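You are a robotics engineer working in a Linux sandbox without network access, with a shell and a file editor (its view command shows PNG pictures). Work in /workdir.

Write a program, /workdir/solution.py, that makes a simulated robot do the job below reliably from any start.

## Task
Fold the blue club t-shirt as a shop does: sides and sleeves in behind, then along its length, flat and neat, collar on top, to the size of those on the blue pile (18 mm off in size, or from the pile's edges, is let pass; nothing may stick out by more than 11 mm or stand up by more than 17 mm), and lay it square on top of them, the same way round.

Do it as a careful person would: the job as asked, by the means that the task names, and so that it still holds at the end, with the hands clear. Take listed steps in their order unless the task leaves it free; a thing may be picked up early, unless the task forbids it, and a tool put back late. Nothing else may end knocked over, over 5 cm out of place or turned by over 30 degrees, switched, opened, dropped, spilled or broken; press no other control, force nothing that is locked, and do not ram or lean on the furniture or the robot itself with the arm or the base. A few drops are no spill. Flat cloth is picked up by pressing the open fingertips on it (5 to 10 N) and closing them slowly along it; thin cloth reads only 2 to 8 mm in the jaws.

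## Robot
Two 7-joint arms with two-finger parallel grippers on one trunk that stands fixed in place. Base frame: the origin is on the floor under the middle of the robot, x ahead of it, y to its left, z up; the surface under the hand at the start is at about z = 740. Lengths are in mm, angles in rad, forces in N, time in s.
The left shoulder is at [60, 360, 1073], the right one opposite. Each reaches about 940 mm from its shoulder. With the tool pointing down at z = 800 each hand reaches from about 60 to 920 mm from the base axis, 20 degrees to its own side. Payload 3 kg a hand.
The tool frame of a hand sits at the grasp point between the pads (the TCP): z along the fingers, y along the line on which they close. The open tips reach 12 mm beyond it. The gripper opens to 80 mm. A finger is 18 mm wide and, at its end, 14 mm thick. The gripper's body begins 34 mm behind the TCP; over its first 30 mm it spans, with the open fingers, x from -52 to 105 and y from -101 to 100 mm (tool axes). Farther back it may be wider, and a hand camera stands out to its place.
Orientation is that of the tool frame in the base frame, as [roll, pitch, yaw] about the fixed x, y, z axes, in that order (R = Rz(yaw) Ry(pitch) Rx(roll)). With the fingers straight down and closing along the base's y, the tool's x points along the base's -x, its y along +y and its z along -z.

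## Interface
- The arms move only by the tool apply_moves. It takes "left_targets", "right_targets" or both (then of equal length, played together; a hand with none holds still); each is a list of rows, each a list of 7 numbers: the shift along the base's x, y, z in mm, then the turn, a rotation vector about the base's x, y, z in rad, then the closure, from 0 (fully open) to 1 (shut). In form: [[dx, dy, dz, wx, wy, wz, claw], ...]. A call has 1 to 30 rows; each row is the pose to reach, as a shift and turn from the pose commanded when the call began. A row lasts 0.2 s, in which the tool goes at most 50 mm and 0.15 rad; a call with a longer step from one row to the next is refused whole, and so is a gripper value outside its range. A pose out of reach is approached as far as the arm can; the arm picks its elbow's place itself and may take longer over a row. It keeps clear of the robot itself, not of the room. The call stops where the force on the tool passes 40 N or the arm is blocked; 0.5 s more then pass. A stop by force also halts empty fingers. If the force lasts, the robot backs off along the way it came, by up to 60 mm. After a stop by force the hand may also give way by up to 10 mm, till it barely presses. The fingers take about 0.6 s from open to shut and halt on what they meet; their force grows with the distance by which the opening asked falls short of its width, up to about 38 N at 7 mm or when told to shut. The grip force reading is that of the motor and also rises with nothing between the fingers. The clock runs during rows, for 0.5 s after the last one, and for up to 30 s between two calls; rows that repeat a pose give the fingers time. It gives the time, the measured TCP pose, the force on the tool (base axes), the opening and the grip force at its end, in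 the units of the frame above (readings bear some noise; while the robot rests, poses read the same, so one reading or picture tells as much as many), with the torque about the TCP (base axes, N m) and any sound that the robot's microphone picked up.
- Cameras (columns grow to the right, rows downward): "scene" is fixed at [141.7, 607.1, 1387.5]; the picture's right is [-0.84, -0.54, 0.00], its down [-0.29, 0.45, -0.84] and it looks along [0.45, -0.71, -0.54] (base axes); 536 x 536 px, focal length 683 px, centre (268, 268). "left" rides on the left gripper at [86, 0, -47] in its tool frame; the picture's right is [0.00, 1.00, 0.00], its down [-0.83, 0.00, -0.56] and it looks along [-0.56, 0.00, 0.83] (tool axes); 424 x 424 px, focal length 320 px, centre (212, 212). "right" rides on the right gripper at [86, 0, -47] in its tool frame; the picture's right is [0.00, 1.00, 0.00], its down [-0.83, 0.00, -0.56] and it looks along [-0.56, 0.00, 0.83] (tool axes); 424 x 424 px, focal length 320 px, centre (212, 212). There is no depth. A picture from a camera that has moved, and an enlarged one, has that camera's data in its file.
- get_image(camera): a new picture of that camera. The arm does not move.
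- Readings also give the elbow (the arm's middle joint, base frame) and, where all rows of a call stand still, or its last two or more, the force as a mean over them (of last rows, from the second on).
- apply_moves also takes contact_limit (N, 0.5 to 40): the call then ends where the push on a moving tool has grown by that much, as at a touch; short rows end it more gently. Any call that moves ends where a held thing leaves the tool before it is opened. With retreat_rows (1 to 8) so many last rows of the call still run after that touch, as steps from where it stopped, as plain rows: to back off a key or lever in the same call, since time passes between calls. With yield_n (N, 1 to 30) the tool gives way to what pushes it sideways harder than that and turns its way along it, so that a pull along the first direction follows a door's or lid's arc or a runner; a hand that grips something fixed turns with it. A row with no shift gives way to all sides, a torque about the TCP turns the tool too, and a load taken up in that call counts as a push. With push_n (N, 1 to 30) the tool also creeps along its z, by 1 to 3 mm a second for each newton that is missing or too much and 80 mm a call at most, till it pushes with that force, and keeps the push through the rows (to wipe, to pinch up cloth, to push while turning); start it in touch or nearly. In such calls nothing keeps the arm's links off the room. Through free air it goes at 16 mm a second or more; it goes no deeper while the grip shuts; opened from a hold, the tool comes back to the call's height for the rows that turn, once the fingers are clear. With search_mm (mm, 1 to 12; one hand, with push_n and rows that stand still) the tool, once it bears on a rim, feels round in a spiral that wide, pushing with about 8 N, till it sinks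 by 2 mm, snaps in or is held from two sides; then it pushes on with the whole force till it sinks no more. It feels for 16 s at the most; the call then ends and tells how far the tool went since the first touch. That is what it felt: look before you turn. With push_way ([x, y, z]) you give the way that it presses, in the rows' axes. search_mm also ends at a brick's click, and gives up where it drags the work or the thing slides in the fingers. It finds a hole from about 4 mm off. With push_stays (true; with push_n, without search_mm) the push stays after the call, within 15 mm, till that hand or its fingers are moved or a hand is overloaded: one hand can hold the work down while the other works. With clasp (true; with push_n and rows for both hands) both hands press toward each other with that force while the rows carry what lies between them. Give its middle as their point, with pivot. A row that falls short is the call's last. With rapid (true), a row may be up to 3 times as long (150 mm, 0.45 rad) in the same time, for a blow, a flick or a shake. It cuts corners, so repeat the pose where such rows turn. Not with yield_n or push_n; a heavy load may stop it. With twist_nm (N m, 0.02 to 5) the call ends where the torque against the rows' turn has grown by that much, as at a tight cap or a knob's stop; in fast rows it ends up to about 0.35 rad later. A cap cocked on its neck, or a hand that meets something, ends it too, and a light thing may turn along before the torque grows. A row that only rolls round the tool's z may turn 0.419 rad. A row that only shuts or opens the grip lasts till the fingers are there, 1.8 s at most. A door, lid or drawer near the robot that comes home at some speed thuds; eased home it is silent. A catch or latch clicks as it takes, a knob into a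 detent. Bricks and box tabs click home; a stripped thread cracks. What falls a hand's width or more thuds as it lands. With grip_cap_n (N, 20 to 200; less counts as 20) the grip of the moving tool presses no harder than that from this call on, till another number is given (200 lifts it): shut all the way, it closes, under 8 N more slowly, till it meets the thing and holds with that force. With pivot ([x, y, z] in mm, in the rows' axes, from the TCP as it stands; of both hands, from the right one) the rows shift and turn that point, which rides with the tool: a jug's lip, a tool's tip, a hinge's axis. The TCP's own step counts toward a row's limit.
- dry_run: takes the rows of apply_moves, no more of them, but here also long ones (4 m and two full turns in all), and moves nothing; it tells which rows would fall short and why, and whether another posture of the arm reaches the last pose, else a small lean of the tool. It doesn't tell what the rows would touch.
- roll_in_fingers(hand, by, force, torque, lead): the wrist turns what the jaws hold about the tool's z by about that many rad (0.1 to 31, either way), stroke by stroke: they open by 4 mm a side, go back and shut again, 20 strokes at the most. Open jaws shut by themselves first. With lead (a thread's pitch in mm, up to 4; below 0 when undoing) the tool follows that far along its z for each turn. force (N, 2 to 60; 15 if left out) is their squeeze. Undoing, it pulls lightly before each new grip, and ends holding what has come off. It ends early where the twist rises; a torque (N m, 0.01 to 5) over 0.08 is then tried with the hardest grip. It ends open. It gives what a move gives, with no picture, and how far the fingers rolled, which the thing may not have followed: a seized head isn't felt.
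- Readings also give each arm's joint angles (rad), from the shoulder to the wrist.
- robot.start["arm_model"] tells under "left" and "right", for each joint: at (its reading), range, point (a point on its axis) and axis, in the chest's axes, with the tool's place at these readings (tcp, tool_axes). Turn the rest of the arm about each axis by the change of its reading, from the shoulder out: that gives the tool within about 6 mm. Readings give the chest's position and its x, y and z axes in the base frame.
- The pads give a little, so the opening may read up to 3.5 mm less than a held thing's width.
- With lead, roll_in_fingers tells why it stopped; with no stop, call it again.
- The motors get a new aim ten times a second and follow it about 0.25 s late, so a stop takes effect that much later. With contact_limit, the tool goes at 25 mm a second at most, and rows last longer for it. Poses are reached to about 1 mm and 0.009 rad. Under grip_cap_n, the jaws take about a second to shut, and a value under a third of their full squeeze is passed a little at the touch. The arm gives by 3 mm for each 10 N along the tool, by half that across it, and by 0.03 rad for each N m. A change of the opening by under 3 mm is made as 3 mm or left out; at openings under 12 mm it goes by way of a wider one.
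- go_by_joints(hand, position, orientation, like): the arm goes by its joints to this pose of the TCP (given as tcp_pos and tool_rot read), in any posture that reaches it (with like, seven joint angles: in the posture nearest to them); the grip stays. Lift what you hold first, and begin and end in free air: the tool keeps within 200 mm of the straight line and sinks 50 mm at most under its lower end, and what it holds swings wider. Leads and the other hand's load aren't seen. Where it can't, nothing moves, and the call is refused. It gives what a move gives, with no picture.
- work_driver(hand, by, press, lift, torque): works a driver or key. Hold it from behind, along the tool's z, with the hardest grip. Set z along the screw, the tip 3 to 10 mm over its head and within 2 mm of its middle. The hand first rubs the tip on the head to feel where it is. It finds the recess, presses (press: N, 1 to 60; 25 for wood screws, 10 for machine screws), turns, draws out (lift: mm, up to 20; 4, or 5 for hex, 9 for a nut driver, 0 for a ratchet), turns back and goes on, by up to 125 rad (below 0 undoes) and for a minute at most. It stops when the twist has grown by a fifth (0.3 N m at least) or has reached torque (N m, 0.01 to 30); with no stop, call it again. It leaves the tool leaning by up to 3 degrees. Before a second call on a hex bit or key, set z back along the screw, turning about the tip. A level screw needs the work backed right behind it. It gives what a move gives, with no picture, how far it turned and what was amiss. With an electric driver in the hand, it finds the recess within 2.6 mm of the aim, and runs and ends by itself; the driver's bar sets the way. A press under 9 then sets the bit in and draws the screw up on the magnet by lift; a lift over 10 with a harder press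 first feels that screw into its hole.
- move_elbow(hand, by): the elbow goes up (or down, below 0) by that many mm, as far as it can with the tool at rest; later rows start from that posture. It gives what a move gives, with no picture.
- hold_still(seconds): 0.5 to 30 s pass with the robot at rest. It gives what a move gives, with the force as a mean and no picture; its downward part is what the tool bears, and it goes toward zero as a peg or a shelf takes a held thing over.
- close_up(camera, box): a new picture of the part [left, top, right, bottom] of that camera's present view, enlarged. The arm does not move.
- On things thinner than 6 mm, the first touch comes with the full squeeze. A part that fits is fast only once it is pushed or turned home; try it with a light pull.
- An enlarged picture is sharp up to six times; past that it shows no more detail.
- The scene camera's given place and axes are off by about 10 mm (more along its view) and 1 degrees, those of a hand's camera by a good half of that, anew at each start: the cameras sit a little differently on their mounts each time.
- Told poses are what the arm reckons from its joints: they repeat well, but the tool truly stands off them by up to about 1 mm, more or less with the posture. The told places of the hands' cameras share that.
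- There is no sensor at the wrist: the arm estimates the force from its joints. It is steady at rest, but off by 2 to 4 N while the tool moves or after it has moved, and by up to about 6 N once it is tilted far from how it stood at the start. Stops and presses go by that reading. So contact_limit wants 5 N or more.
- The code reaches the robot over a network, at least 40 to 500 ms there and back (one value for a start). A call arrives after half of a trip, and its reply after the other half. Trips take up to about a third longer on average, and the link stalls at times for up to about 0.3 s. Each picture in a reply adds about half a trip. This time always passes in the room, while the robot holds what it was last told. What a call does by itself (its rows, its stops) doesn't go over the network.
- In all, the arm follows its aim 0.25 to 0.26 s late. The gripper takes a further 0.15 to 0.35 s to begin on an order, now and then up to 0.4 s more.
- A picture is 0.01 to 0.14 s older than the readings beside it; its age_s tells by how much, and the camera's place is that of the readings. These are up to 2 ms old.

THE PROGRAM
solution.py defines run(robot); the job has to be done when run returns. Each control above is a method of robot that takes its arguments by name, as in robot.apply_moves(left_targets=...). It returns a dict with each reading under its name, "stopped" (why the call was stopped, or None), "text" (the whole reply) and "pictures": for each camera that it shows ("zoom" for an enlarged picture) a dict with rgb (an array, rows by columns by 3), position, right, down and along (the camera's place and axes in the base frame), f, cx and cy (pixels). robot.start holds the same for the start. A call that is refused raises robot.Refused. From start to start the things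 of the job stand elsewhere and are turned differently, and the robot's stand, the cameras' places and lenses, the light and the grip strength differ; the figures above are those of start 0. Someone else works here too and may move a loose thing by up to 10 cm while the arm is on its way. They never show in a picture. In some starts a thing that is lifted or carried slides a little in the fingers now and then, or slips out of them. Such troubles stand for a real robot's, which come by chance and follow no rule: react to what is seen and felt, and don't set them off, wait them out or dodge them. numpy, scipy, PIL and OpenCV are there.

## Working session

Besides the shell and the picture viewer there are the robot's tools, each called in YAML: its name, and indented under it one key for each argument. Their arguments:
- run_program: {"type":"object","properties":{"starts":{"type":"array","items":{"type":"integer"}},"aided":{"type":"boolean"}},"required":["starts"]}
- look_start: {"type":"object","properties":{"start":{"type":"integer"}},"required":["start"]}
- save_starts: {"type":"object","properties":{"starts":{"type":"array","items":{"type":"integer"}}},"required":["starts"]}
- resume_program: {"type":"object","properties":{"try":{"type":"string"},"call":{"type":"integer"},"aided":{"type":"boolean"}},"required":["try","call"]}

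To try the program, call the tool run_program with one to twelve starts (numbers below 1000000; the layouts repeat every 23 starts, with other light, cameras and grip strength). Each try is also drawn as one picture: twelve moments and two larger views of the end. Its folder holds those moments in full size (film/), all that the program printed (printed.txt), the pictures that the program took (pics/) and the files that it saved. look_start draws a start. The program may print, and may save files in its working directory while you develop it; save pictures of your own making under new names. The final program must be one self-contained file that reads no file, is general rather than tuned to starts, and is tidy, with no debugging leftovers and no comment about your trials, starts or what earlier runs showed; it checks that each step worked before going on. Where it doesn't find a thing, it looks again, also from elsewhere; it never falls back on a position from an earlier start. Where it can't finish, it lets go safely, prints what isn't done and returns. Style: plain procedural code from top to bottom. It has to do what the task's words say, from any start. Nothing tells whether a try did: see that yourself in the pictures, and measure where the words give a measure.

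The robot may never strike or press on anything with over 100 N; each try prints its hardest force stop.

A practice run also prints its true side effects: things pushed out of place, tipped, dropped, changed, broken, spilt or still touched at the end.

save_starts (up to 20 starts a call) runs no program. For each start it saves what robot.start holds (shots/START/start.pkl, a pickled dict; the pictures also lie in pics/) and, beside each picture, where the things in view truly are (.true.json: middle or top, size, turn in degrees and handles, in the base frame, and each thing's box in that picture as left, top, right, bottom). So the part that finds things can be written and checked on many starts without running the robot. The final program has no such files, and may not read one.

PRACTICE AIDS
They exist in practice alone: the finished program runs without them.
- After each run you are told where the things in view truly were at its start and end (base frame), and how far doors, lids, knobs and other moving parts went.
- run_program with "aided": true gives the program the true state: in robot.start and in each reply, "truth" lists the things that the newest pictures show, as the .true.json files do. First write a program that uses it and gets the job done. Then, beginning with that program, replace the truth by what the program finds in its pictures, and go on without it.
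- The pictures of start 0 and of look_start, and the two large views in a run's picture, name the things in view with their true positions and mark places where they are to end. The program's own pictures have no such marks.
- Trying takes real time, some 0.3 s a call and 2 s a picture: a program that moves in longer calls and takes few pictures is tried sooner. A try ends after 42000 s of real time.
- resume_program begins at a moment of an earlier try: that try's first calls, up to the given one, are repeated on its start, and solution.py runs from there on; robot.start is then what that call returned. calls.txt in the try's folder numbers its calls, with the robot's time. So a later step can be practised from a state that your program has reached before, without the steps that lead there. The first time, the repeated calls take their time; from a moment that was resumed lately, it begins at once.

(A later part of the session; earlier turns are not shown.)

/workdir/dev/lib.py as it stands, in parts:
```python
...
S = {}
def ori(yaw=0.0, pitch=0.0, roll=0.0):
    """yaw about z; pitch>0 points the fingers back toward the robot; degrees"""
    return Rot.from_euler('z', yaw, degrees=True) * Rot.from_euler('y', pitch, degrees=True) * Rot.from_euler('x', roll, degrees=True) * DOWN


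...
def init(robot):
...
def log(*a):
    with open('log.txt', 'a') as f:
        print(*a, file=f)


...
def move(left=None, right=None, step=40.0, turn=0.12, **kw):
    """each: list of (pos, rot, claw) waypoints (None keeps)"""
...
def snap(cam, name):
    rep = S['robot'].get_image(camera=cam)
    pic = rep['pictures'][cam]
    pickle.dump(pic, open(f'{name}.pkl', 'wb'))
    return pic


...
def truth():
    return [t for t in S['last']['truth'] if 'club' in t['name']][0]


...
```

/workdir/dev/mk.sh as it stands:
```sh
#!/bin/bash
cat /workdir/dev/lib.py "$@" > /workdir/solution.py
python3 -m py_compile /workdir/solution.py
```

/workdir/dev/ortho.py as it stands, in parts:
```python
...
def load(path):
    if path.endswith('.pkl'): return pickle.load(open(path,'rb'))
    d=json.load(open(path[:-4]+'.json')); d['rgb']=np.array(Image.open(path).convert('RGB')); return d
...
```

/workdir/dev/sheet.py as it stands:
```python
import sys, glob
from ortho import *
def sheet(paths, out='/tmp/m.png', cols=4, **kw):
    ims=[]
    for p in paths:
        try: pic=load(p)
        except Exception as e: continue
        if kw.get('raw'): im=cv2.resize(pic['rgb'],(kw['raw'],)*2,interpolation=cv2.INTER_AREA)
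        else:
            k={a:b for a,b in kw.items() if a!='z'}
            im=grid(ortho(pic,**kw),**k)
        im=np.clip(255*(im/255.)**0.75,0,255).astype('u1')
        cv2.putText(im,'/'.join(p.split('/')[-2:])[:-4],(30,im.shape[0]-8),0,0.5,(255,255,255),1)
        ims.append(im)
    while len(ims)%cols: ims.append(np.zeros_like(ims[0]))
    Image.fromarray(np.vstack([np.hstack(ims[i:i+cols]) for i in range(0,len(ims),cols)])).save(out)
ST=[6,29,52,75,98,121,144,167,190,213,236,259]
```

resume_program:
  try: "007_start75"
  call: 23
  aided: true

```text
start 75: the program ran to its end; ended at 101 s after 19 calls; force stops 0; side effects: none; picture: runs/009_start75/film.png
truly, at the start (base frame, mm): blue club t-shirt middle [513.0, -98.0, 742.0], its own corners (two of the hem, then the upper outer ends) [[258.0, 91.0, 742.0], [249.0, -274.0, 743.0], [633.0, -376.0, 743.0], [647.0, 173.0, 743.0]], the middle of its top edge [737.0, -104.0, 742.0], 100% lying open; folded blue t-shirt middle [545.0, -524.0, 771.0], turned -82.0 degrees; folded blue t-shirt middle [557.0, -513.0, 750.0], turned -84.0 degrees
truly, at the end (base frame, mm): blue club t-shirt middle [323.0, 36.0, 757.0], its own corners (two of the hem, then the upper outer ends) [[439.0, 91.0, 744.0], [434.0, -15.0, 744.0], [287.0, -48.0, 749.0], [261.0, 72.0, 760.0]], the middle of its top edge [414.0, 32.0, 747.0], 24% lying open; folded blue t-shirt middle [545.0, -524.0, 771.0], turned -82.0 degrees; folded blue t-shirt middle [557.0, -513.0, 750.0], turned -84.0 degrees
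```

```bash
cd /workdir/runs; ls -lt --time-style=full-iso | head -4; for d in $(ls -t | head -2); do grep -A3 '^\[' $d/log.txt | grep -v '^--' | cut -c1-200; done
```

```text
total 80
drwxr-xr-x 4 agent agent 4096 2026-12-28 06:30:28.201655969 +0000 009_start75
drwxr-xr-x 4 agent agent 4096 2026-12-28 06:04:46.205590930 +0000 008_start6
drwxr-xr-x 4 agent agent 4096 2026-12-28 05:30:38.077504544 +0000 007_start144
[pinched] t=60.7 real=134 stop=None pics=[]
     left [371.1, 116.0, 756.5] F [0.9, 1.8, 11.1] w 6.1 22.3
     right [369.7, -43.2, 757.2] F [-1.8, 1.4, 8.4] w 7.3 22.7
     {'centre': [509.0, 34.0, 746.0], 'top_z': 764.0, 'own_corners': [[278.0, 92.0, 741.0], [276.0, -17.0, 742.0], [632.0, 87.0, 745.0], [624.0, -16.0, 741.0]], 'lies_open': 0.51, 'neck': [725.0, 33.0
[tucked] t=64.3 real=224 stop=None pics=[]
     left [370.8, 117.9, 762.8] F [2.5, -0.7, 5.5] w 6.1 22.4
     right [370.0, -45.0, 762.9] F [-0.6, 0.5, 6.4] w 7.2 21.7
     {'centre': [520.0, 34.0, 747.0], 'top_z': 769.0, 'own_corners': [[445.0, 92.0, 744.0], [435.0, -22.0, 745.0], [632.0, 87.0, 745.0], [624.0, -16.0, 741.0]], 'lies_open': 0.43, 'neck': [724.0, 33.0
[released] t=68.4 real=324 stop=None pics=[]
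     left [364.6, 118.3, 809.8] F [0.1, -0.2, 0.2] w 22.1 0.1
     right [365.6, -46.4, 811.3] F [0.0, -0.2, 2.5] w 22.2 0.0
     {'centre': [521.0, 34.0, 748.0], 'top_z': 773.0, 'own_corners': [[447.0, 92.0, 743.0], [435.0, -22.0, 745.0], [631.0, 87.0, 745.0], [623.0, -16.0, 741.0]], 'lies_open': 0.43, 'neck': [724.0, 33.0
[o3] t=71.5 real=332 stop=None pics=[]
     left [470.1, 36.3, 1201.5] F [-0.4, 1.4, -0.4] w 80.0 0.1
     right [399.3, -380.0, 1001.2] F [-1.7, 0.0, 3.1] w 79.6 0.0
     {'centre': [521.0, 34.0, 748.0], 'top_z': 773.0, 'own_corners': [[447.0, 92.0, 743.0], [435.0, -22.0, 745.0], [631.0, 87.0, 745.0], [623.0, -16.0, 741.0]], 'lies_open': 0.43, 'neck': [724.0, 33.0
[pinched] t=84.1 real=530 stop=None pics=[]
     left [685.5, 112.3, 756.3] F [-0.3, -1.8, 8.9] w 2.9 6.6
     right [684.5, -47.2, 757.2] F [-2.5, 2.6, 9.0] w 3.4 38.6
     {'centre': [529.0, 34.0, 748.0], 'top_z': 775.0, 'own_corners': [[448.0, 92.0, 744.0], [436.0, -22.0, 745.0], [642.0, 85.0, 745.0], [631.0, -16.0, 741.0]], 'lies_open': 0.42, 'neck': [720.0, 30.0
[mid] t=90.3 real=646 stop=None pics=[]
     left [214.6, 115.8, 935.5] F [1.4, -1.0, -1.2] w 2.4 4.2
     right [214.1, -47.2, 936.4] F [-1.5, 0.8, 1.8] w 3.3 39.5
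     {'centre': [261.0, 35.0, 799.0], 'top_z': 934.0, 'own_corners': [[434.0, 94.0, 745.0], [426.0, -19.0, 750.0], [270.0, -50.0, 761.0], [232.0, 65.0, 777.0]], 'lies_open': 0.28, 'neck': [246.0, 26.0
[laid] t=94.4 real=726 stop=None pics=[]
     left [406.1, 115.7, 767.9] F [-0.9, 0.2, 1.1] w 2.4 4.6
     right [404.7, -47.1, 768.5] F [-0.3, 0.6, 3.8] w 3.3 38.7
     {'centre': [326.0, 35.0, 757.0], 'top_z': 793.0, 'own_corners': [[437.0, 90.0, 745.0], [434.0, -15.0, 744.0], [288.0, -48.0, 749.0], [265.0, 73.0, 761.0]], 'lies_open': 0.24, 'neck': [410.0, 33.0
[released] t=97.5 real=790 stop=None pics=[]
     left [405.9, 115.8, 817.4] F [0.0, -0.7, -0.6] w 22.3 0.1
     right [405.0, -47.1, 818.2] F [-2.4, 1.9, 3.0] w 22.3 0.0
     {'centre': [323.0, 36.0, 757.0], 'top_z': 792.0, 'own_corners': [[439.0, 91.0, 744.0], [434.0, -15.0, 744.0], [287.0, -48.0, 749.0], [261.0, 72.0, 760.0]], 'lies_open': 0.24, 'neck': [414.0, 32.0
[o4] t=100.7 real=799 stop=None pics=[]
     left [469.5, 35.5, 1200.9] F [0.5, -0.4, -1.0] w 80.0 0.1
     right [399.4, -380.4, 1000.6] F [-1.8, 2.3, 1.6] w 79.5 0.0
     {'centre': [323.0, 36.0, 757.0], 'top_z': 792.0, 'own_corners': [[439.0, 91.0, 744.0], [434.0, -15.0, 744.0], [287.0, -48.0, 749.0], [261.0, 72.0, 760.0]], 'lies_open': 0.24, 'neck': [414.0, 32.0
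[pinched] t=68.4 real=205 stop=None pics=[]
     left [368.9, 118.5, 757.0] F [-0.4, 0.3, 8.5] w 7.5 12.1
     right [368.3, -42.2, 756.9] F [-1.3, 1.0, 6.1] w 6.9 8.4
     {'centre': [509.0, 34.0, 746.0], 'top_z': 764.0, 'own_corners': [[274.0, 79.0, 742.0], [274.0, 0.0, 741.0], [633.0, 85.0, 745.0], [626.0, -17.0, 741.0]], 'lies_open': 0.5, 'neck': [723.0, 30.0, 7
[tucked] t=72.1 real=293 stop=None pics=[]
     left [367.9, 119.1, 762.1] F [3.4, 1.6, 9.8] w 7.3 11.8
     right [366.8, -43.1, 762.7] F [0.0, -0.2, 4.4] w 6.9 7.8
     {'centre': [518.0, 34.0, 748.0], 'top_z': 770.0, 'own_corners': [[429.0, 82.0, 742.0], [428.0, -19.0, 744.0], [630.0, 85.0, 745.0], [624.0, -17.0, 741.0]], 'lies_open': 0.43, 'neck': [721.0, 30.0
[released] t=77.4 real=410 stop=None pics=[]
     left [362.6, 119.8, 809.4] F [-0.9, 0.4, -1.5] w 22.3 0.2
     right [362.2, -43.0, 811.4] F [-0.5, -0.6, -0.3] w 22.8 0.0
     {'centre': [518.0, 35.0, 749.0], 'top_z': 775.0, 'own_corners': [[432.0, 82.0, 742.0], [430.0, -18.0, 744.0], [630.0, 85.0, 745.0], [624.0, -17.0, 741.0]], 'lies_open': 0.43, 'neck': [721.0, 30.0
[o3] t=80.7 real=417 stop=None pics=[]
     left [469.3, 39.5, 1200.1] F [1.4, 1.4, -1.2] w 80.0 0.1
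     right [399.4, -380.5, 999.9] F [-1.4, 0.8, 1.0] w 80.0 0.1
     {'centre': [518.0, 35.0, 749.0], 'top_z': 775.0, 'own_corners': [[432.0, 82.0, 742.0], [430.0, -18.0, 744.0], [630.0, 85.0, 745.0], [624.0, -17.0, 741.0]], 'lies_open': 0.43, 'neck': [721.0, 30.0
[pinched] t=93.3 real=602 stop=None pics=[]
     left [483.3, 110.1, 756.5] F [-1.4, -0.4, 9.1] w 3.8 3.5
     right [482.0, -48.4, 756.7] F [-1.3, 0.8, 9.2] w 3.8 4.1
     {'centre': [516.0, 33.0, 748.0], 'top_z': 778.0, 'own_corners': [[433.0, 82.0, 741.0], [431.0, -18.0, 744.0], [624.0, 83.0, 745.0], [615.0, -20.0, 741.0]], 'lies_open': 0.42, 'neck': [712.0, 25.0
[mid] t=95.0 real=632 stop=stopped in row 4 (left hand): the held thing left the tool; the commanded pose is now the measured one pics=[]
     left [417.1, 113.3, 809.2] F [-0.3, 1.0, 0.0] w 0.0 18.2
     right [416.9, -50.9, 809.7] F [-1.4, 0.5, 1.6] w 2.2 23.0
     {'centre': [477.0, 13.0, 753.0], 'top_z': 805.0, 'own_corners': [[425.0, 78.0, 743.0], [415.0, -26.0, 745.0], [587.0, 37.0, 745.0], [549.0, -56.0, 741.0]], 'lies_open': 0.37, 'neck': [649.0, -47.
[laid] t=99.4 real=707 stop=None pics=[]
     left [193.7, 113.1, 767.7] F [1.0, 1.8, -0.1] w 0.0 18.1
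     right [192.0, -47.4, 767.6] F [-0.4, 0.0, 0.7] w 2.2 23.3
     {'centre': [296.0, -19.0, 745.0], 'top_z': 779.0, 'own_corners': [[290.0, 50.0, 744.0], [227.0, -24.0, 741.0], [399.0, -46.0, 745.0], [325.0, -110.0, 741.0]], 'lies_open': 0.32, 'neck': [413.0, -
[released] t=103.0 real=761 stop=None pics=[]
     left [193.7, 112.9, 797.3] F [1.1, 1.7, -0.2] w 22.1 0.1
     right [192.7, -48.5, 817.5] F [-1.4, -0.4, 0.3] w 22.2 0.0
     {'centre': [296.0, -17.0, 743.0], 'top_z': 779.0, 'own_corners': [[288.0, 51.0, 744.0], [225.0, -20.0, 731.0], [399.0, -46.0, 745.0], [325.0, -110.0, 741.0]], 'lies_open': 0.33, 'neck': [413.0, -
[o4] t=104.3 real=765 stop=None pics=[]
     left [193.4, 113.0, 797.3] F [0.9, 1.6, -0.7] w 28.1 0.1
     right [210.7, -78.1, 834.2] F [-1.7, 0.1, 1.4] w 27.1 0.1
     {'centre': [296.0, -17.0, 743.0], 'top_z': 779.0, 'own_corners': [[288.0, 51.0, 744.0], [225.0, -20.0, 731.0], [399.0, -46.0, 745.0], [325.0, -110.0, 741.0]], 'lies_open': 0.33, 'neck': [413.0, -
```

```bash
cd /workdir/dev; python3 -c "
from sheet import *
sheet([f'../runs/{s}/{n}.pkl' for s in ('008_start6','009_start75') for n in ('o3','o4') ],'/tmp/a.png',cols=4,x0=160,x1=780,y0=-130,y1=210,res=1.0,z=750)
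sheet([f'../runs/{s}/{n}.pkl' for s in ('008_start6','009_start75') for n in ('tucked','mid','laid') ],'/tmp/b.png',cols=3,raw=450)
a=Image.open('/tmp/a.png'); b=Image.open('/tmp/b.png'); W=Image.new('RGB',(1360,a.height+b.height)); W.paste(a,(0,0)); W.paste(b,(0,a.height)); W.save('/tmp/a.png')
"
```

```text
(no output)
```

View /tmp/a.png

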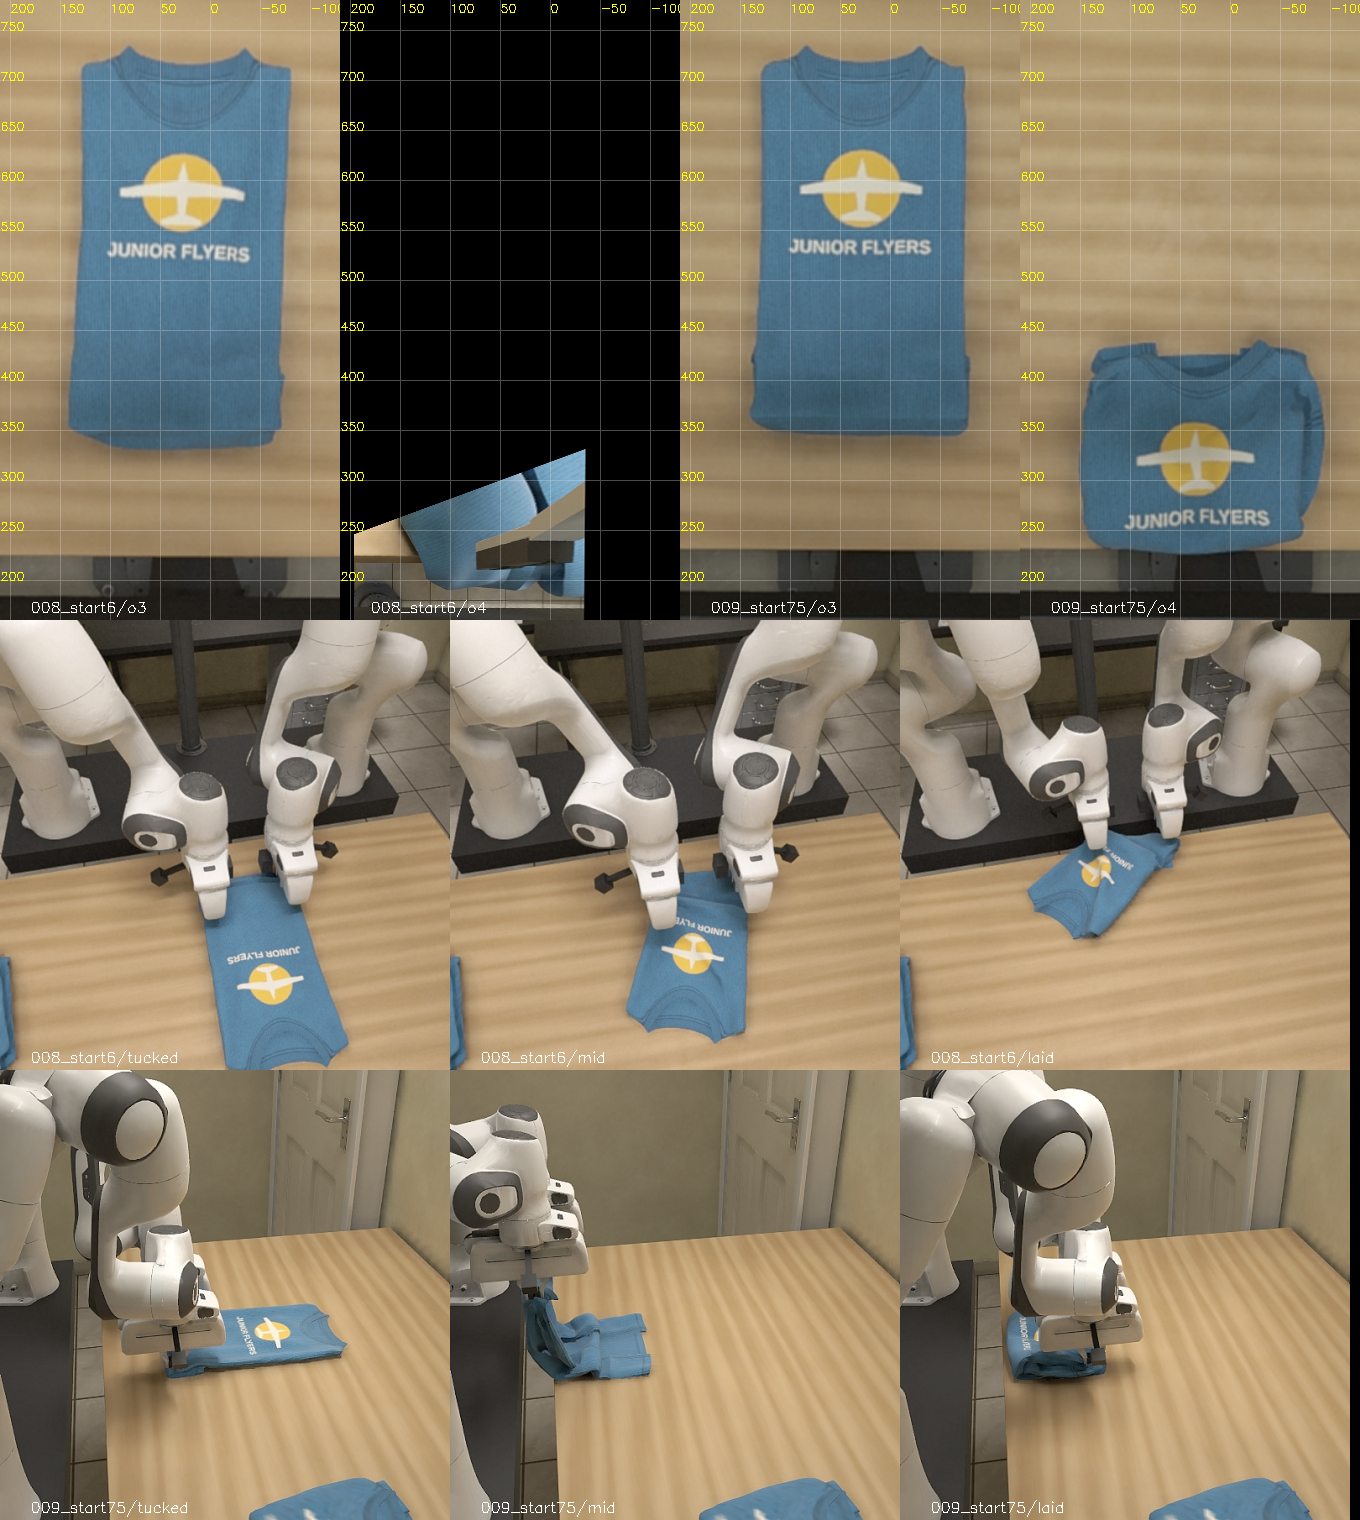

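```bash
cd /workdir/dev; cat > e5.py <<'EOF'

def cam_pose(c, yaw, pitch=34):
    r = ori(yaw, pitch)
    return np.array(c, float) - r.apply([86, 0, -47]), r, 0


def look(h, c, yaw, name, pitch=34):
    p, r, _ = cam_pose(c, yaw, pitch)
    rep = move(**{h: (p, r, 0)}, step=120, turn=0.3, rapid=True)
    log(name, np.round(S[h + 'p'] - p), round((S[h + 'r'] * r.inv()).magnitude(), 3), rep['time'], rep['stopped'], [l for l in rep['text'].split('\n') if 'reach' in l])
    snap(h, name)


def run(robot):
    init(robot)
    th = robot.start['truth']
    pickle.dump(th, open('truth.pkl', 'wb'))
    c = truth()['centre']
    pile = max([t for t in th if 'folded' in t['name']], key=lambda t: t['centre'][2])['centre']
    move(right=((400, -500, 1100), ori(0), 0), step=50)
    look('left', (430, c[1], 1290), 0, 'l0', 28)
    look('left', (540, c[1] + 120, 1130), -90, 'l1', 25)
    look('left', (470, c[1], 1340), -180, 'l2')
    look('left', (560, c[1], 1100), -180, 'l3')
    move(left=((400, 500, 1100), ori(-180), 0), step=50)
    look('right', (430, c[1], 1290), 0, 'r0', 28)
    look('right', (540, c[1] - 120, 1130), 90, 'r1', 25)
    look('right', (470, c[1], 1340), 180, 'r2')
    look('right', (560, c[1], 1100), 180, 'r3')
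    look('right', (pile[0], pile[1], 1250), 180, 'p0')
    z = robot.close_up(camera='right', box=[112, 112, 312, 312])['pictures']['zoom']
    pickle.dump(z, open('p0z.pkl', 'wb'))
    look('right', (pile[0], pile[1], 1100), 180, 'p1')
    look('right', (pile[0], pile[1] + 150, 1100), 180, 'p2')
    look('right', (pile[0] + 20, pile[1] + 250, 900), 180, 'p3', 0)
    look('left', (pile[0] - 150, pile[1] + 450, 1000), -100, 'p4', -20)
    pickle.dump(S['last']['truth'], open('truth2.pkl', 'wb'))
EOF
./mk.sh e5.py
```

```text
(no output)
```

run_program:
  starts: [0,1,3,5,7,9,12,18,19,21]
  aided: true

```text
start 0: the program ran to its end; ended at 26 s after 29 calls; force stops 0; side effects: none; picture: runs/010_start0/film.png
truly, at the start (base frame, mm): blue club t-shirt middle [577.0, 90.0, 742.0], its own corners (two of the hem, then the upper outer ends) [[311.0, 263.0, 742.0], [324.0, -102.0, 743.0], [713.0, -180.0, 743.0], [694.0, 368.0, 743.0]], the middle of its top edge [801.0, 97.0, 742.0], 100% lying open; folded blue t-shirt middle [580.0, -407.0, 771.0], turned -84.0 degrees; folded blue t-shirt middle [592.0, -398.0, 750.0], turned -87.0 degrees
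truly, at the end (base frame, mm): blue club t-shirt middle [577.0, 90.0, 742.0], its own corners (two of the hem, then the upper outer ends) [[311.0, 263.0, 742.0], [324.0, -102.0, 743.0], [713.0, -180.0, 743.0], [694.0, 368.0, 743.0]], the middle of its top edge [801.0, 97.0, 742.0], 100% lying open; folded blue t-shirt middle [580.0, -407.0, 771.0], turned -84.0 degrees; folded blue t-shirt middle [592.0, -398.0, 750.0], turned -87.0 degrees

start 1: the program ran to its end; ended at 30 s after 29 calls; force stops 0; side effects: none; picture: runs/010_start1/film.png
truly, at the start (base frame, mm): blue club t-shirt middle [507.0, -2.0, 742.0], its own corners (two of the hem, then the upper outer ends) [[257.0, 192.0, 742.0], [239.0, -172.0, 743.0], [620.0, -283.0, 743.0], [647.0, 265.0, 743.0]], the middle of its top edge [731.0, -13.0, 742.0], 100% lying open; folded blue t-shirt middle [717.0, -397.0, 771.0], turned -65.0 degrees; folded blue t-shirt middle [725.0, -388.0, 750.0], turned -68.0 degrees
truly, at the end (base frame, mm): blue club t-shirt middle [507.0, -2.0, 742.0], its own corners (two of the hem, then the upper outer ends) [[257.0, 192.0, 742.0], [239.0, -172.0, 743.0], [620.0, -283.0, 743.0], [647.0, 265.0, 743.0]], the middle of its top edge [731.0, -13.0, 742.0], 100% lying open; folded blue t-shirt middle [717.0, -397.0, 771.0], turned -65.0 degrees; folded blue t-shirt middle [725.0, -388.0, 750.0], turned -68.0 degrees

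start 3: the program ran to its end; ended at 32 s after 29 calls; force stops 0; side effects: none; picture: runs/010_start3/film.png
truly, at the start (base frame, mm): blue club t-shirt middle [531.0, -52.0, 742.0], its own corners (two of the hem, then the upper outer ends) [[247.0, 91.0, 742.0], [301.0, -270.0, 743.0], [697.0, -305.0, 743.0], [616.0, 238.0, 743.0]], the middle of its top edge [753.0, -19.0, 742.0], 100% lying open; folded blue t-shirt middle [555.0, -565.0, 771.0], turned -75.0 degrees; folded blue t-shirt middle [565.0, -552.0, 750.0], turned -78.0 degrees
truly, at the end (base frame, mm): blue club t-shirt middle [531.0, -52.0, 742.0], its own corners (two of the hem, then the upper outer ends) [[247.0, 91.0, 742.0], [301.0, -270.0, 743.0], [697.0, -305.0, 743.0], [616.0, 238.0, 743.0]], the middle of its top edge [753.0, -19.0, 742.0], 100% lying open; folded blue t-shirt middle [555.0, -565.0, 771.0], turned -75.0 degrees; folded blue t-shirt middle [565.0, -552.0, 750.0], turned -78.0 degrees

start 5: the program ran to its end; ended at 28 s after 29 calls; force stops 0; side effects: none; picture: runs/010_start5/film.png
truly, at the start (base frame, mm): blue club t-shirt middle [584.0, 133.0, 742.0], its own corners (two of the hem, then the upper outer ends) [[277.0, 211.0, 742.0], [407.0, -130.0, 743.0], [801.0, -78.0, 743.0], [605.0, 435.0, 743.0]], the middle of its top edge [794.0, 213.0, 742.0], 100% lying open; folded blue t-shirt middle [655.0, -333.0, 771.0], turned -93.0 degrees; folded blue t-shirt middle [664.0, -333.0, 750.0], turned -96.0 degrees
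truly, at the end (base frame, mm): blue club t-shirt middle [584.0, 133.0, 742.0], its own corners (two of the hem, then the upper outer ends) [[277.0, 211.0, 742.0], [407.0, -130.0, 743.0], [801.0, -78.0, 743.0], [605.0, 435.0, 743.0]], the middle of its top edge [794.0, 213.0, 742.0], 100% lying open; folded blue t-shirt middle [655.0, -333.0, 771.0], turned -93.0 degrees; folded blue t-shirt middle [664.0, -333.0, 750.0], turned -96.0 degrees

start 7: the program ran to its end; ended at 38 s after 29 calls; force stops 0; side effects: none; picture: runs/010_start7/film.png
truly, at the start (base frame, mm): blue club t-shirt middle [547.0, 45.0, 742.0], its own corners (two of the hem, then the upper outer ends) [[332.0, 279.0, 742.0], [254.0, -78.0, 743.0], [612.0, -250.0, 743.0], [729.0, 286.0, 743.0]], the middle of its top edge [766.0, -2.0, 742.0], 100% lying open; folded blue t-shirt middle [603.0, -425.0, 771.0], turned -98.0 degrees; folded blue t-shirt middle [613.0, -429.0, 750.0], turned -100.0 degrees
truly, at the end (base frame, mm): blue club t-shirt middle [547.0, 45.0, 742.0], its own corners (two of the hem, then the upper outer ends) [[332.0, 279.0, 742.0], [254.0, -78.0, 743.0], [612.0, -250.0, 743.0], [729.0, 286.0, 743.0]], the middle of its top edge [766.0, -2.0, 742.0], 100% lying open; folded blue t-shirt middle [603.0, -425.0, 771.0], turned -98.0 degrees; folded blue t-shirt middle [613.0, -429.0, 750.0], turned -100.0 degrees

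start 9: the program ran to its end; ended at 33 s after 29 calls; force stops 0; side effects: none; picture: runs/010_start9/film.png
truly, at the start (base frame, mm): blue club t-shirt middle [538.0, -84.0, 742.0], its own corners (two of the hem, then the upper outer ends) [[297.0, 122.0, 742.0], [262.0, -241.0, 743.0], [639.0, -369.0, 743.0], [690.0, 178.0, 743.0]], the middle of its top edge [761.0, -105.0, 742.0], 100% lying open; folded blue t-shirt middle [677.0, -556.0, 771.0], turned -73.0 degrees; folded blue t-shirt middle [687.0, -543.0, 750.0], turned -76.0 degrees
truly, at the end (base frame, mm): blue club t-shirt middle [538.0, -84.0, 742.0], its own corners (two of the hem, then the upper outer ends) [[297.0, 122.0, 742.0], [262.0, -241.0, 743.0], [639.0, -369.0, 743.0], [690.0, 178.0, 743.0]], the middle of its top edge [761.0, -105.0, 742.0], 100% lying open; folded blue t-shirt middle [677.0, -556.0, 771.0], turned -73.0 degrees; folded blue t-shirt middle [687.0, -543.0, 750.0], turned -76.0 degrees

start 12: the program ran to its end; ended at 35 s after 29 calls; force stops 0; side effects: none; picture: runs/010_start12/film.png
truly, at the start (base frame, mm): blue club t-shirt middle [535.0, 58.0, 742.0], its own corners (two of the hem, then the upper outer ends) [[308.0, 279.0, 742.0], [249.0, -81.0, 743.0], [616.0, -234.0, 743.0], [704.0, 308.0, 743.0]], the middle of its top edge [756.0, 22.0, 742.0], 100% lying open; folded blue t-shirt middle [697.0, -452.0, 771.0], turned -66.0 degrees; folded blue t-shirt middle [704.0, -443.0, 750.0], turned -69.0 degrees
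truly, at the end (base frame, mm): blue club t-shirt middle [535.0, 58.0, 742.0], its own corners (two of the hem, then the upper outer ends) [[308.0, 279.0, 742.0], [249.0, -81.0, 743.0], [616.0, -234.0, 743.0], [704.0, 308.0, 743.0]], the middle of its top edge [756.0, 22.0, 742.0], 100% lying open; folded blue t-shirt middle [697.0, -452.0, 771.0], turned -66.0 degrees; folded blue t-shirt middle [704.0, -443.0, 750.0], turned -69.0 degrees

start 18: the program ran to its end; ended at 27 s after 29 calls; force stops 0; side effects: none; picture: runs/010_start18/film.png
truly, at the start (base frame, mm): blue club t-shirt middle [539.0, -72.0, 742.0], its own corners (two of the hem, then the upper outer ends) [[253.0, 65.0, 742.0], [313.0, -295.0, 743.0], [709.0, -322.0, 743.0], [619.0, 219.0, 743.0]], the middle of its top edge [760.0, -35.0, 742.0], 100% lying open; folded blue t-shirt middle [564.0, -547.0, 771.0], turned -102.0 degrees; folded blue t-shirt middle [573.0, -550.0, 750.0], turned -104.0 degrees; address label middle [530.0, -800.0, 815.0], turned -90.0 degrees
truly, at the end (base frame, mm): blue club t-shirt middle [539.0, -72.0, 742.0], its own corners (two of the hem, then the upper outer ends) [[253.0, 65.0, 742.0], [313.0, -295.0, 743.0], [709.0, -322.0, 743.0], [619.0, 219.0, 743.0]], the middle of its top edge [760.0, -35.0, 742.0], 100% lying open; folded blue t-shirt middle [564.0, -547.0, 771.0], turned -102.0 degrees; folded blue t-shirt middle [573.0, -550.0, 750.0], turned -104.0 degrees

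start 19: the program ran to its end; ended at 36 s after 29 calls; force stops 0; side effects: none; picture: runs/010_start19/film.png
truly, at the start (base frame, mm): blue club t-shirt middle [532.0, 142.0, 742.0], its own corners (two of the hem, then the upper outer ends) [[273.0, 326.0, 742.0], [271.0, -39.0, 743.0], [657.0, -133.0, 743.0], [661.0, 416.0, 743.0]], the middle of its top edge [756.0, 141.0, 742.0], 100% lying open; folded blue t-shirt middle [593.0, -384.0, 771.0], turned -86.0 degrees; folded blue t-shirt middle [604.0, -377.0, 750.0], turned -89.0 degrees
truly, at the end (base frame, mm): blue club t-shirt middle [532.0, 142.0, 742.0], its own corners (two of the hem, then the upper outer ends) [[273.0, 326.0, 742.0], [271.0, -39.0, 743.0], [657.0, -133.0, 743.0], [661.0, 416.0, 743.0]], the middle of its top edge [756.0, 141.0, 742.0], 100% lying open; folded blue t-shirt middle [593.0, -384.0, 771.0], turned -86.0 degrees; folded blue t-shirt middle [604.0, -377.0, 750.0], turned -89.0 degrees

start 21: the program ran to its end; ended at 32 s after 29 calls; force stops 0; side effects: none; picture: runs/010_start21/film.png
truly, at the start (base frame, mm): blue club t-shirt middle [572.0, -89.0, 742.0], its own corners (two of the hem, then the upper outer ends) [[313.0, 94.0, 742.0], [312.0, -271.0, 743.0], [698.0, -364.0, 743.0], [699.0, 185.0, 743.0]], the middle of its top edge [796.0, -89.0, 742.0], 100% lying open; folded blue t-shirt middle [703.0, -525.0, 771.0], turned -85.0 degrees; folded blue t-shirt middle [715.0, -517.0, 750.0], turned -88.0 degrees
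truly, at the end (base frame, mm): blue club t-shirt middle [572.0, -89.0, 742.0], its own corners (two of the hem, then the upper outer ends) [[313.0, 94.0, 742.0], [312.0, -271.0, 743.0], [698.0, -364.0, 743.0], [699.0, 185.0, 743.0]], the middle of its top edge [796.0, -89.0, 742.0], 100% lying open; folded blue t-shirt middle [703.0, -525.0, 771.0], turned -85.0 degrees; folded blue t-shirt middle [715.0, -517.0, 750.0], turned -88.0 degrees
```

```bash
cd /workdir/dev; grep -h -v '\[\]$' ../runs/010_*/log.txt | cut -c1-150 | head -12; python3 -c "
from sheet import *
sheet([f'../runs/010_start{s}/{n}.pkl' for s in (18,) for n in ('r0','r1','r2','r3','p0','p0z','p3','p4') ],'/tmp/a.png',cols=4,raw=400)
sheet([f'../runs/010_start{s}/p0z.pkl' for s in (0,) ],'/tmp/b.png',cols=1,x0=430,x1=730,y0=-560,y1=-260,res=0.5,z=778)
sheet([f'../runs/010_start{s}/p3.pkl' for s in (0,) ],'/tmp/c.png',cols=1,raw=600)
a=Image.open('/tmp/a.png'); b=Image.open('/tmp/b.png'); W=Image.new('RGB',(1600,a.height+b.height)); W.paste(a,(0,0)); W.paste(b,(0,a.height)); W.paste(Image.open('/tmp/c.png'),(600,a.height)); W.save('/tmp/a.png')
"
```

```text
p4 [ 0. 13.  2.] 0.036 26.2 None ['left hand out of reach, approached as far as the arm can: row 5 (row 5: the arm would meet the other arm; short by 
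p4 [-9. 42.  9.] 0.109 29.8 None ['left hand out of reach, approached as far as the arm can: row 5 (row 5: the arm would meet the other arm; short by 
p4 [-5. 23.  3.] 0.06 35.1 None ['left hand out of reach, approached as far as the arm can: row 6 (row 6: the arm would meet the other arm; short by 2
p4 [-1. 62.  9.] 0.132 27.2 None ['left hand out of reach, approached as far as the arm can: row 6 (row 6: the arm would meet the other arm; short by 
r0 [-2. -8. -2.] 0.009 17.9 None ['right hand out of reach, approached as far as the arm can: row 6 (row 6: the arm is stretched; short by 8.0 mm and 
r1 [-57.  50. 148.] 1.508 19.6 None ['right hand out of reach, approached as far as the arm can: row 1 (row 1: the arm is stretched; short by 21.0 mm 
r2 [ 58. -12. -54.] 3.07 21.1 None ['right hand out of reach, approached as far as the arm can: row 1 (row 1: the arm is stretched; short by 7.0 mm an
r3 [-32. -13. 184.] 3.052 22.8 None ['right hand out of reach, approached as far as the arm can: row 1 (row 1: the arm is stretched; short by 16.0 mm 
p4 [-1. 27.  6.] 0.073 35.9 None ['left hand out of reach, approached as far as the arm can: row 5 (row 5: the arm would meet the other arm; short by 
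p4 [ 1. 67. 11.] 0.142 31.2 None ['left hand out of reach, approached as far as the arm can: row 7 (row 7: the arm would meet the other arm; short by 
r1 [-57.  60. 156.] 1.571 16.7 None ['right hand out of reach, approached as far as the arm can: row 1 (row 1: the arm is stretched; short by 29.0 mm 
r2 [ 57.  -2. -46.] 3.128 17.5 None ['right hand out of reach, approached as far as the arm can: row 1 (row 1: the arm is stretched; short by 6.0 mm a
```

View /tmp/a.png

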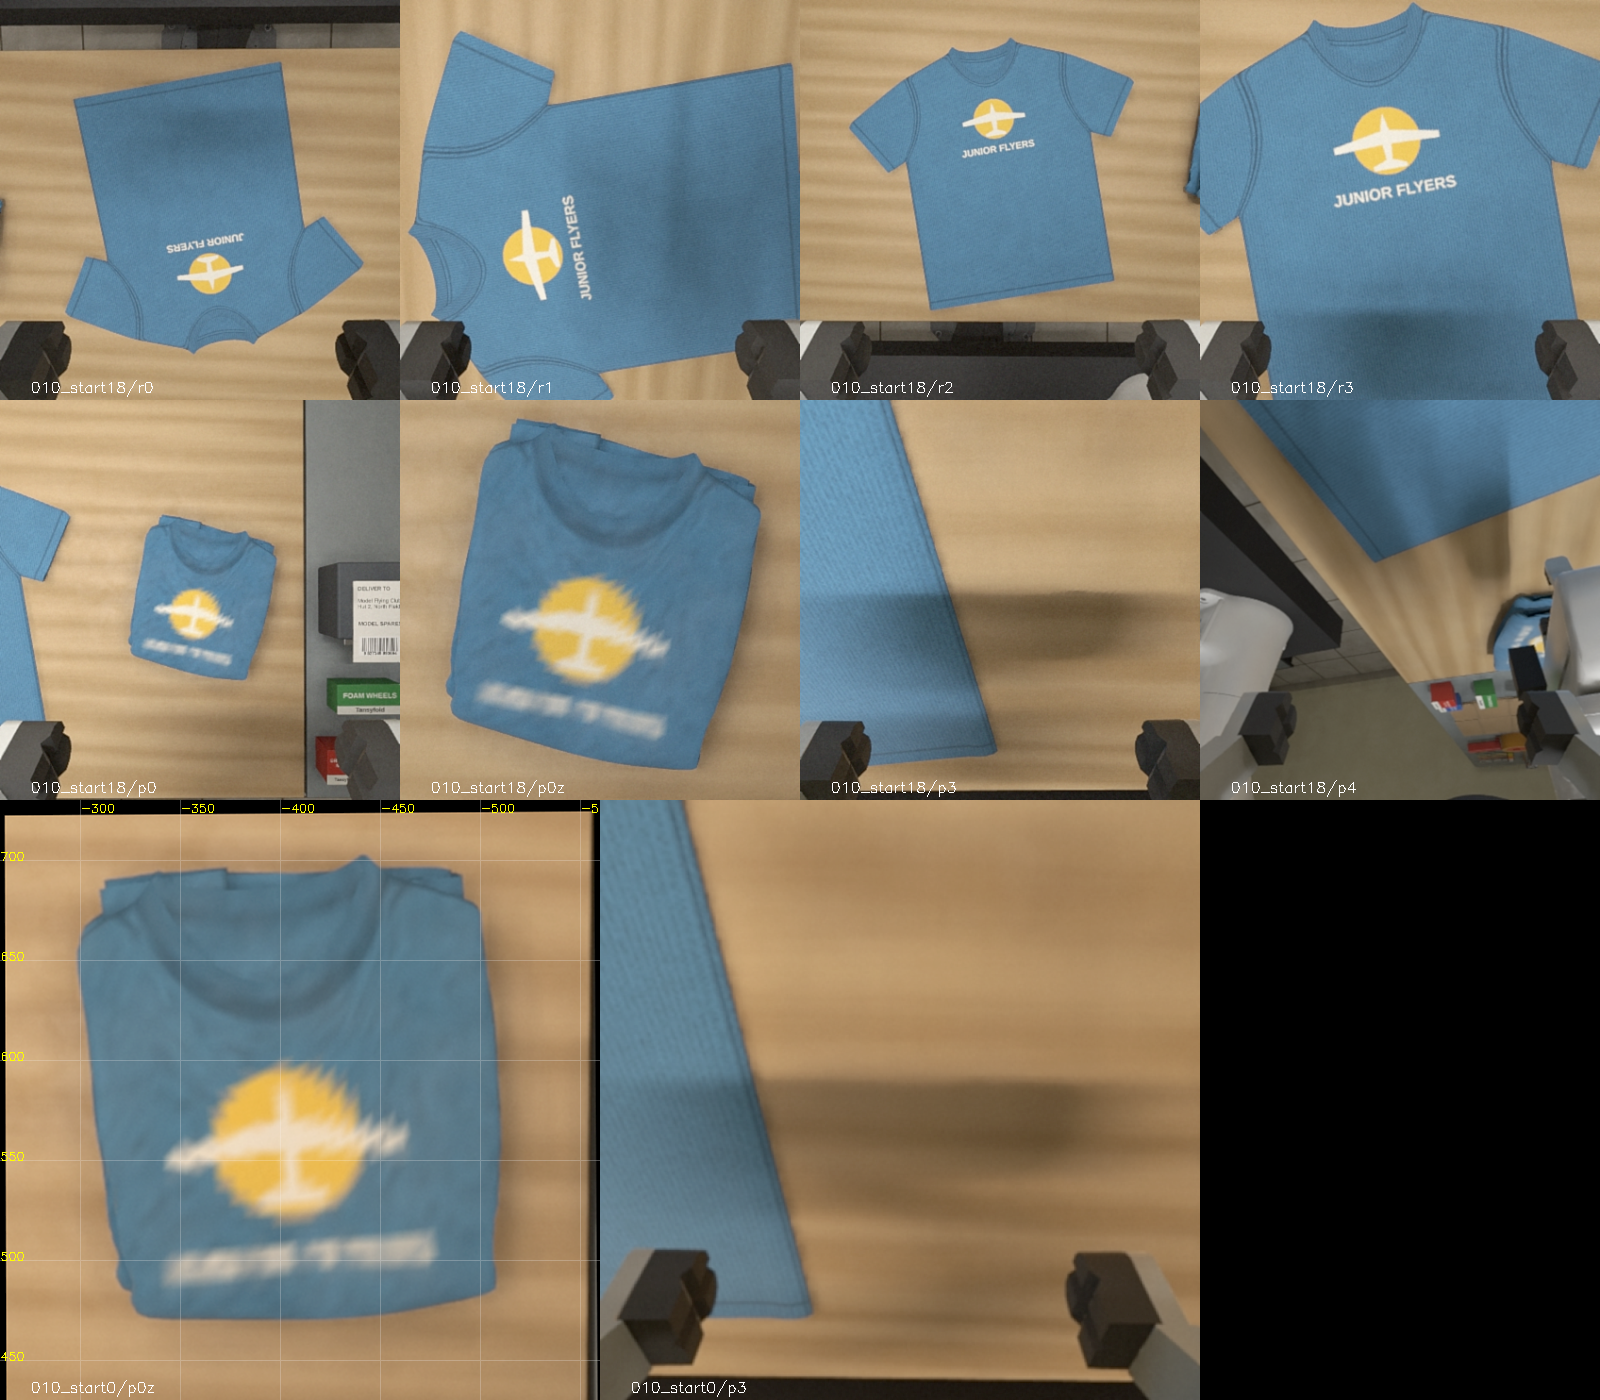

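```bash
cd /workdir/dev; cat > vis.py <<'EOF'
import numpy as np
import cv2
from scipy.optimize import least_squares
from scipy.spatial.transform import Rotation as Rot

TABLE = 740.0
MOUNT_ERROR = {'left': np.zeros(6), 'right': np.zeros(6)}


def axes(yaw):
    """Unit vectors along a heading (degrees) and to the left of it."""
    a = np.radians(yaw)
    return np.array([np.cos(a), np.sin(a)]), np.array([-np.sin(a), np.cos(a)])


def camera_frame(pic, error=None):
    """Place and axes (as columns) of a picture's camera, corrected for its mount."""
    error = MOUNT_ERROR[pic['hand']] if error is None else error
    told = np.column_stack([pic['right'], pic['down'], pic['along']])
    return np.array(pic['position']) + told @ error[3:], told @ Rot.from_rotvec(error[:3]).as_matrix()


def to_pixels(pic, points):
    place, frame = camera_frame(pic)
    p = (points - place) @ frame
    return p[..., :2] / np.maximum(p[..., 2:], 1.0) * pic['f'] + [pic['cx'] - 0.5, pic['cy'] - 0.5]


def to_plane(pic, pixels, z, error=None):
    place, frame = camera_frame(pic, error)
    p = (np.asarray(pixels, float) - [pic['cx'] - 0.5, pic['cy'] - 0.5]) / pic['f']
    rays = np.concatenate([p, np.ones_like(p[..., :1])], -1) @ frame.T
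    return (place + rays * (z - place[2]) / rays[..., 2:])[..., :2]


def top_view(pic, image, centre, yaw, z, half):
    """Resample an image on the plane at height z, 1 mm a pixel; rows run along the heading, columns to its left."""
    u, v = axes(yaw)
    steps = np.arange(-half, half + 1.0)
    xy = centre + steps[:, None, None] * u + steps[None, :, None] * v
    px = to_pixels(pic, np.dstack([xy, np.full(xy.shape[:2], z)])).astype(np.float32)
    return cv2.remap(image, px[..., 0], px[..., 1], cv2.INTER_LINEAR)


def in_sight(pic):
    """1 where a picture shows the room, 0 at its rim and behind the open fingers."""
    h, w = pic['rgb'].shape[:2]
    seen = np.zeros((h, w), np.float32)
    seen[2:-2, 2:-2] = 1
    seen[int(0.73 * h):, :int(0.24 * w)] = 0
    seen[int(0.73 * h):, int(0.76 * w):] = 0
    return seen


def blueness(pic):
    rgb = cv2.GaussianBlur(pic['rgb'].astype(np.float32), (0, 0), 0.6)
    return (rgb[..., 2] - rgb[..., 0]) / (rgb[..., 2] + rgb[..., 0] + 20)
EOF
python3 -c "
from vis import *
from ortho import load
import glob
from PIL import Image
ims=[]
for p in sorted(glob.glob('../runs/010_*/p0.pkl'))+sorted(glob.glob('../runs/010_*/r2.pkl')):
    pic=load(p); b=blueness(pic)
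    print(p[8:], np.round(np.percentile(b[b>0.15],[10,50,90]),2), np.round(np.percentile(b[b<-0.1],[10,50,90]),2), np.round(np.median(b[20:100,380:]),2))
    ims.append(cv2.resize(np.clip(128+b*300,0,255).astype('u1'),(280,280)))
Image.fromarray(np.vstack([np.hstack(ims[i:i+5]) for i in range(0,20,5)])).save('/tmp/a.png')
"
```

```text
010_start0/p0.pkl [0.22 0.25 0.26] [-0.35 -0.32 -0.13] -0.08
010_start1/p0.pkl [0.29 0.32 0.33] [-0.28 -0.25 -0.22] -0.01
010_start12/p0.pkl [0.28 0.31 0.33] [-0.29 -0.26 -0.24] -0.01
010_start18/p0.pkl [0.28 0.31 0.33] [-0.29 -0.26 -0.23] -0.02
010_start19/p0.pkl [0.26 0.29 0.31] [-0.31 -0.29 -0.25] -0.04
010_start21/p0.pkl [0.27 0.3  0.31] [-0.31 -0.28 -0.26] -0.03
010_start3/p0.pkl [0.27 0.3  0.32] [-0.3  -0.27 -0.19] -0.03
010_start5/p0.pkl [0.26 0.28 0.3 ] [-0.31 -0.28 -0.25] -0.05
010_start7/p0.pkl [0.27 0.3  0.31] [-0.31 -0.28 -0.25] -0.03
010_start9/p0.pkl [0.26 0.29 0.3 ] [-0.32 -0.29 -0.26] -0.04
010_start0/r2.pkl [0.24 0.26 0.26] [-0.36 -0.33 -0.13] -0.34
010_start1/r2.pkl [0.31 0.32 0.33] [-0.27 -0.25 -0.18] 0.3
010_start12/r2.pkl [0.31 0.32 0.33] [-0.29 -0.27 -0.21] -0.26
010_start18/r2.pkl [0.31 0.32 0.33] [-0.29 -0.26 -0.2 ] -0.27
010_start19/r2.pkl [0.28 0.29 0.3 ] [-0.32 -0.29 -0.14] -0.16
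010_start21/r2.pkl [0.28 0.3  0.31] [-0.31 -0.28 -0.13] 0.26
010_start3/r2.pkl [0.3  0.31 0.32] [-0.3  -0.27 -0.18] -0.28
010_start5/r2.pkl [0.27 0.29 0.29] [-0.32 -0.29 -0.13] -0.26
010_start7/r2.pkl [0.29 0.3  0.31] [-0.31 -0.28 -0.15] -0.28
010_start9/r2.pkl [0.28 0.3  0.3 ] [-0.32 -0.29 -0.15] -0.28
```

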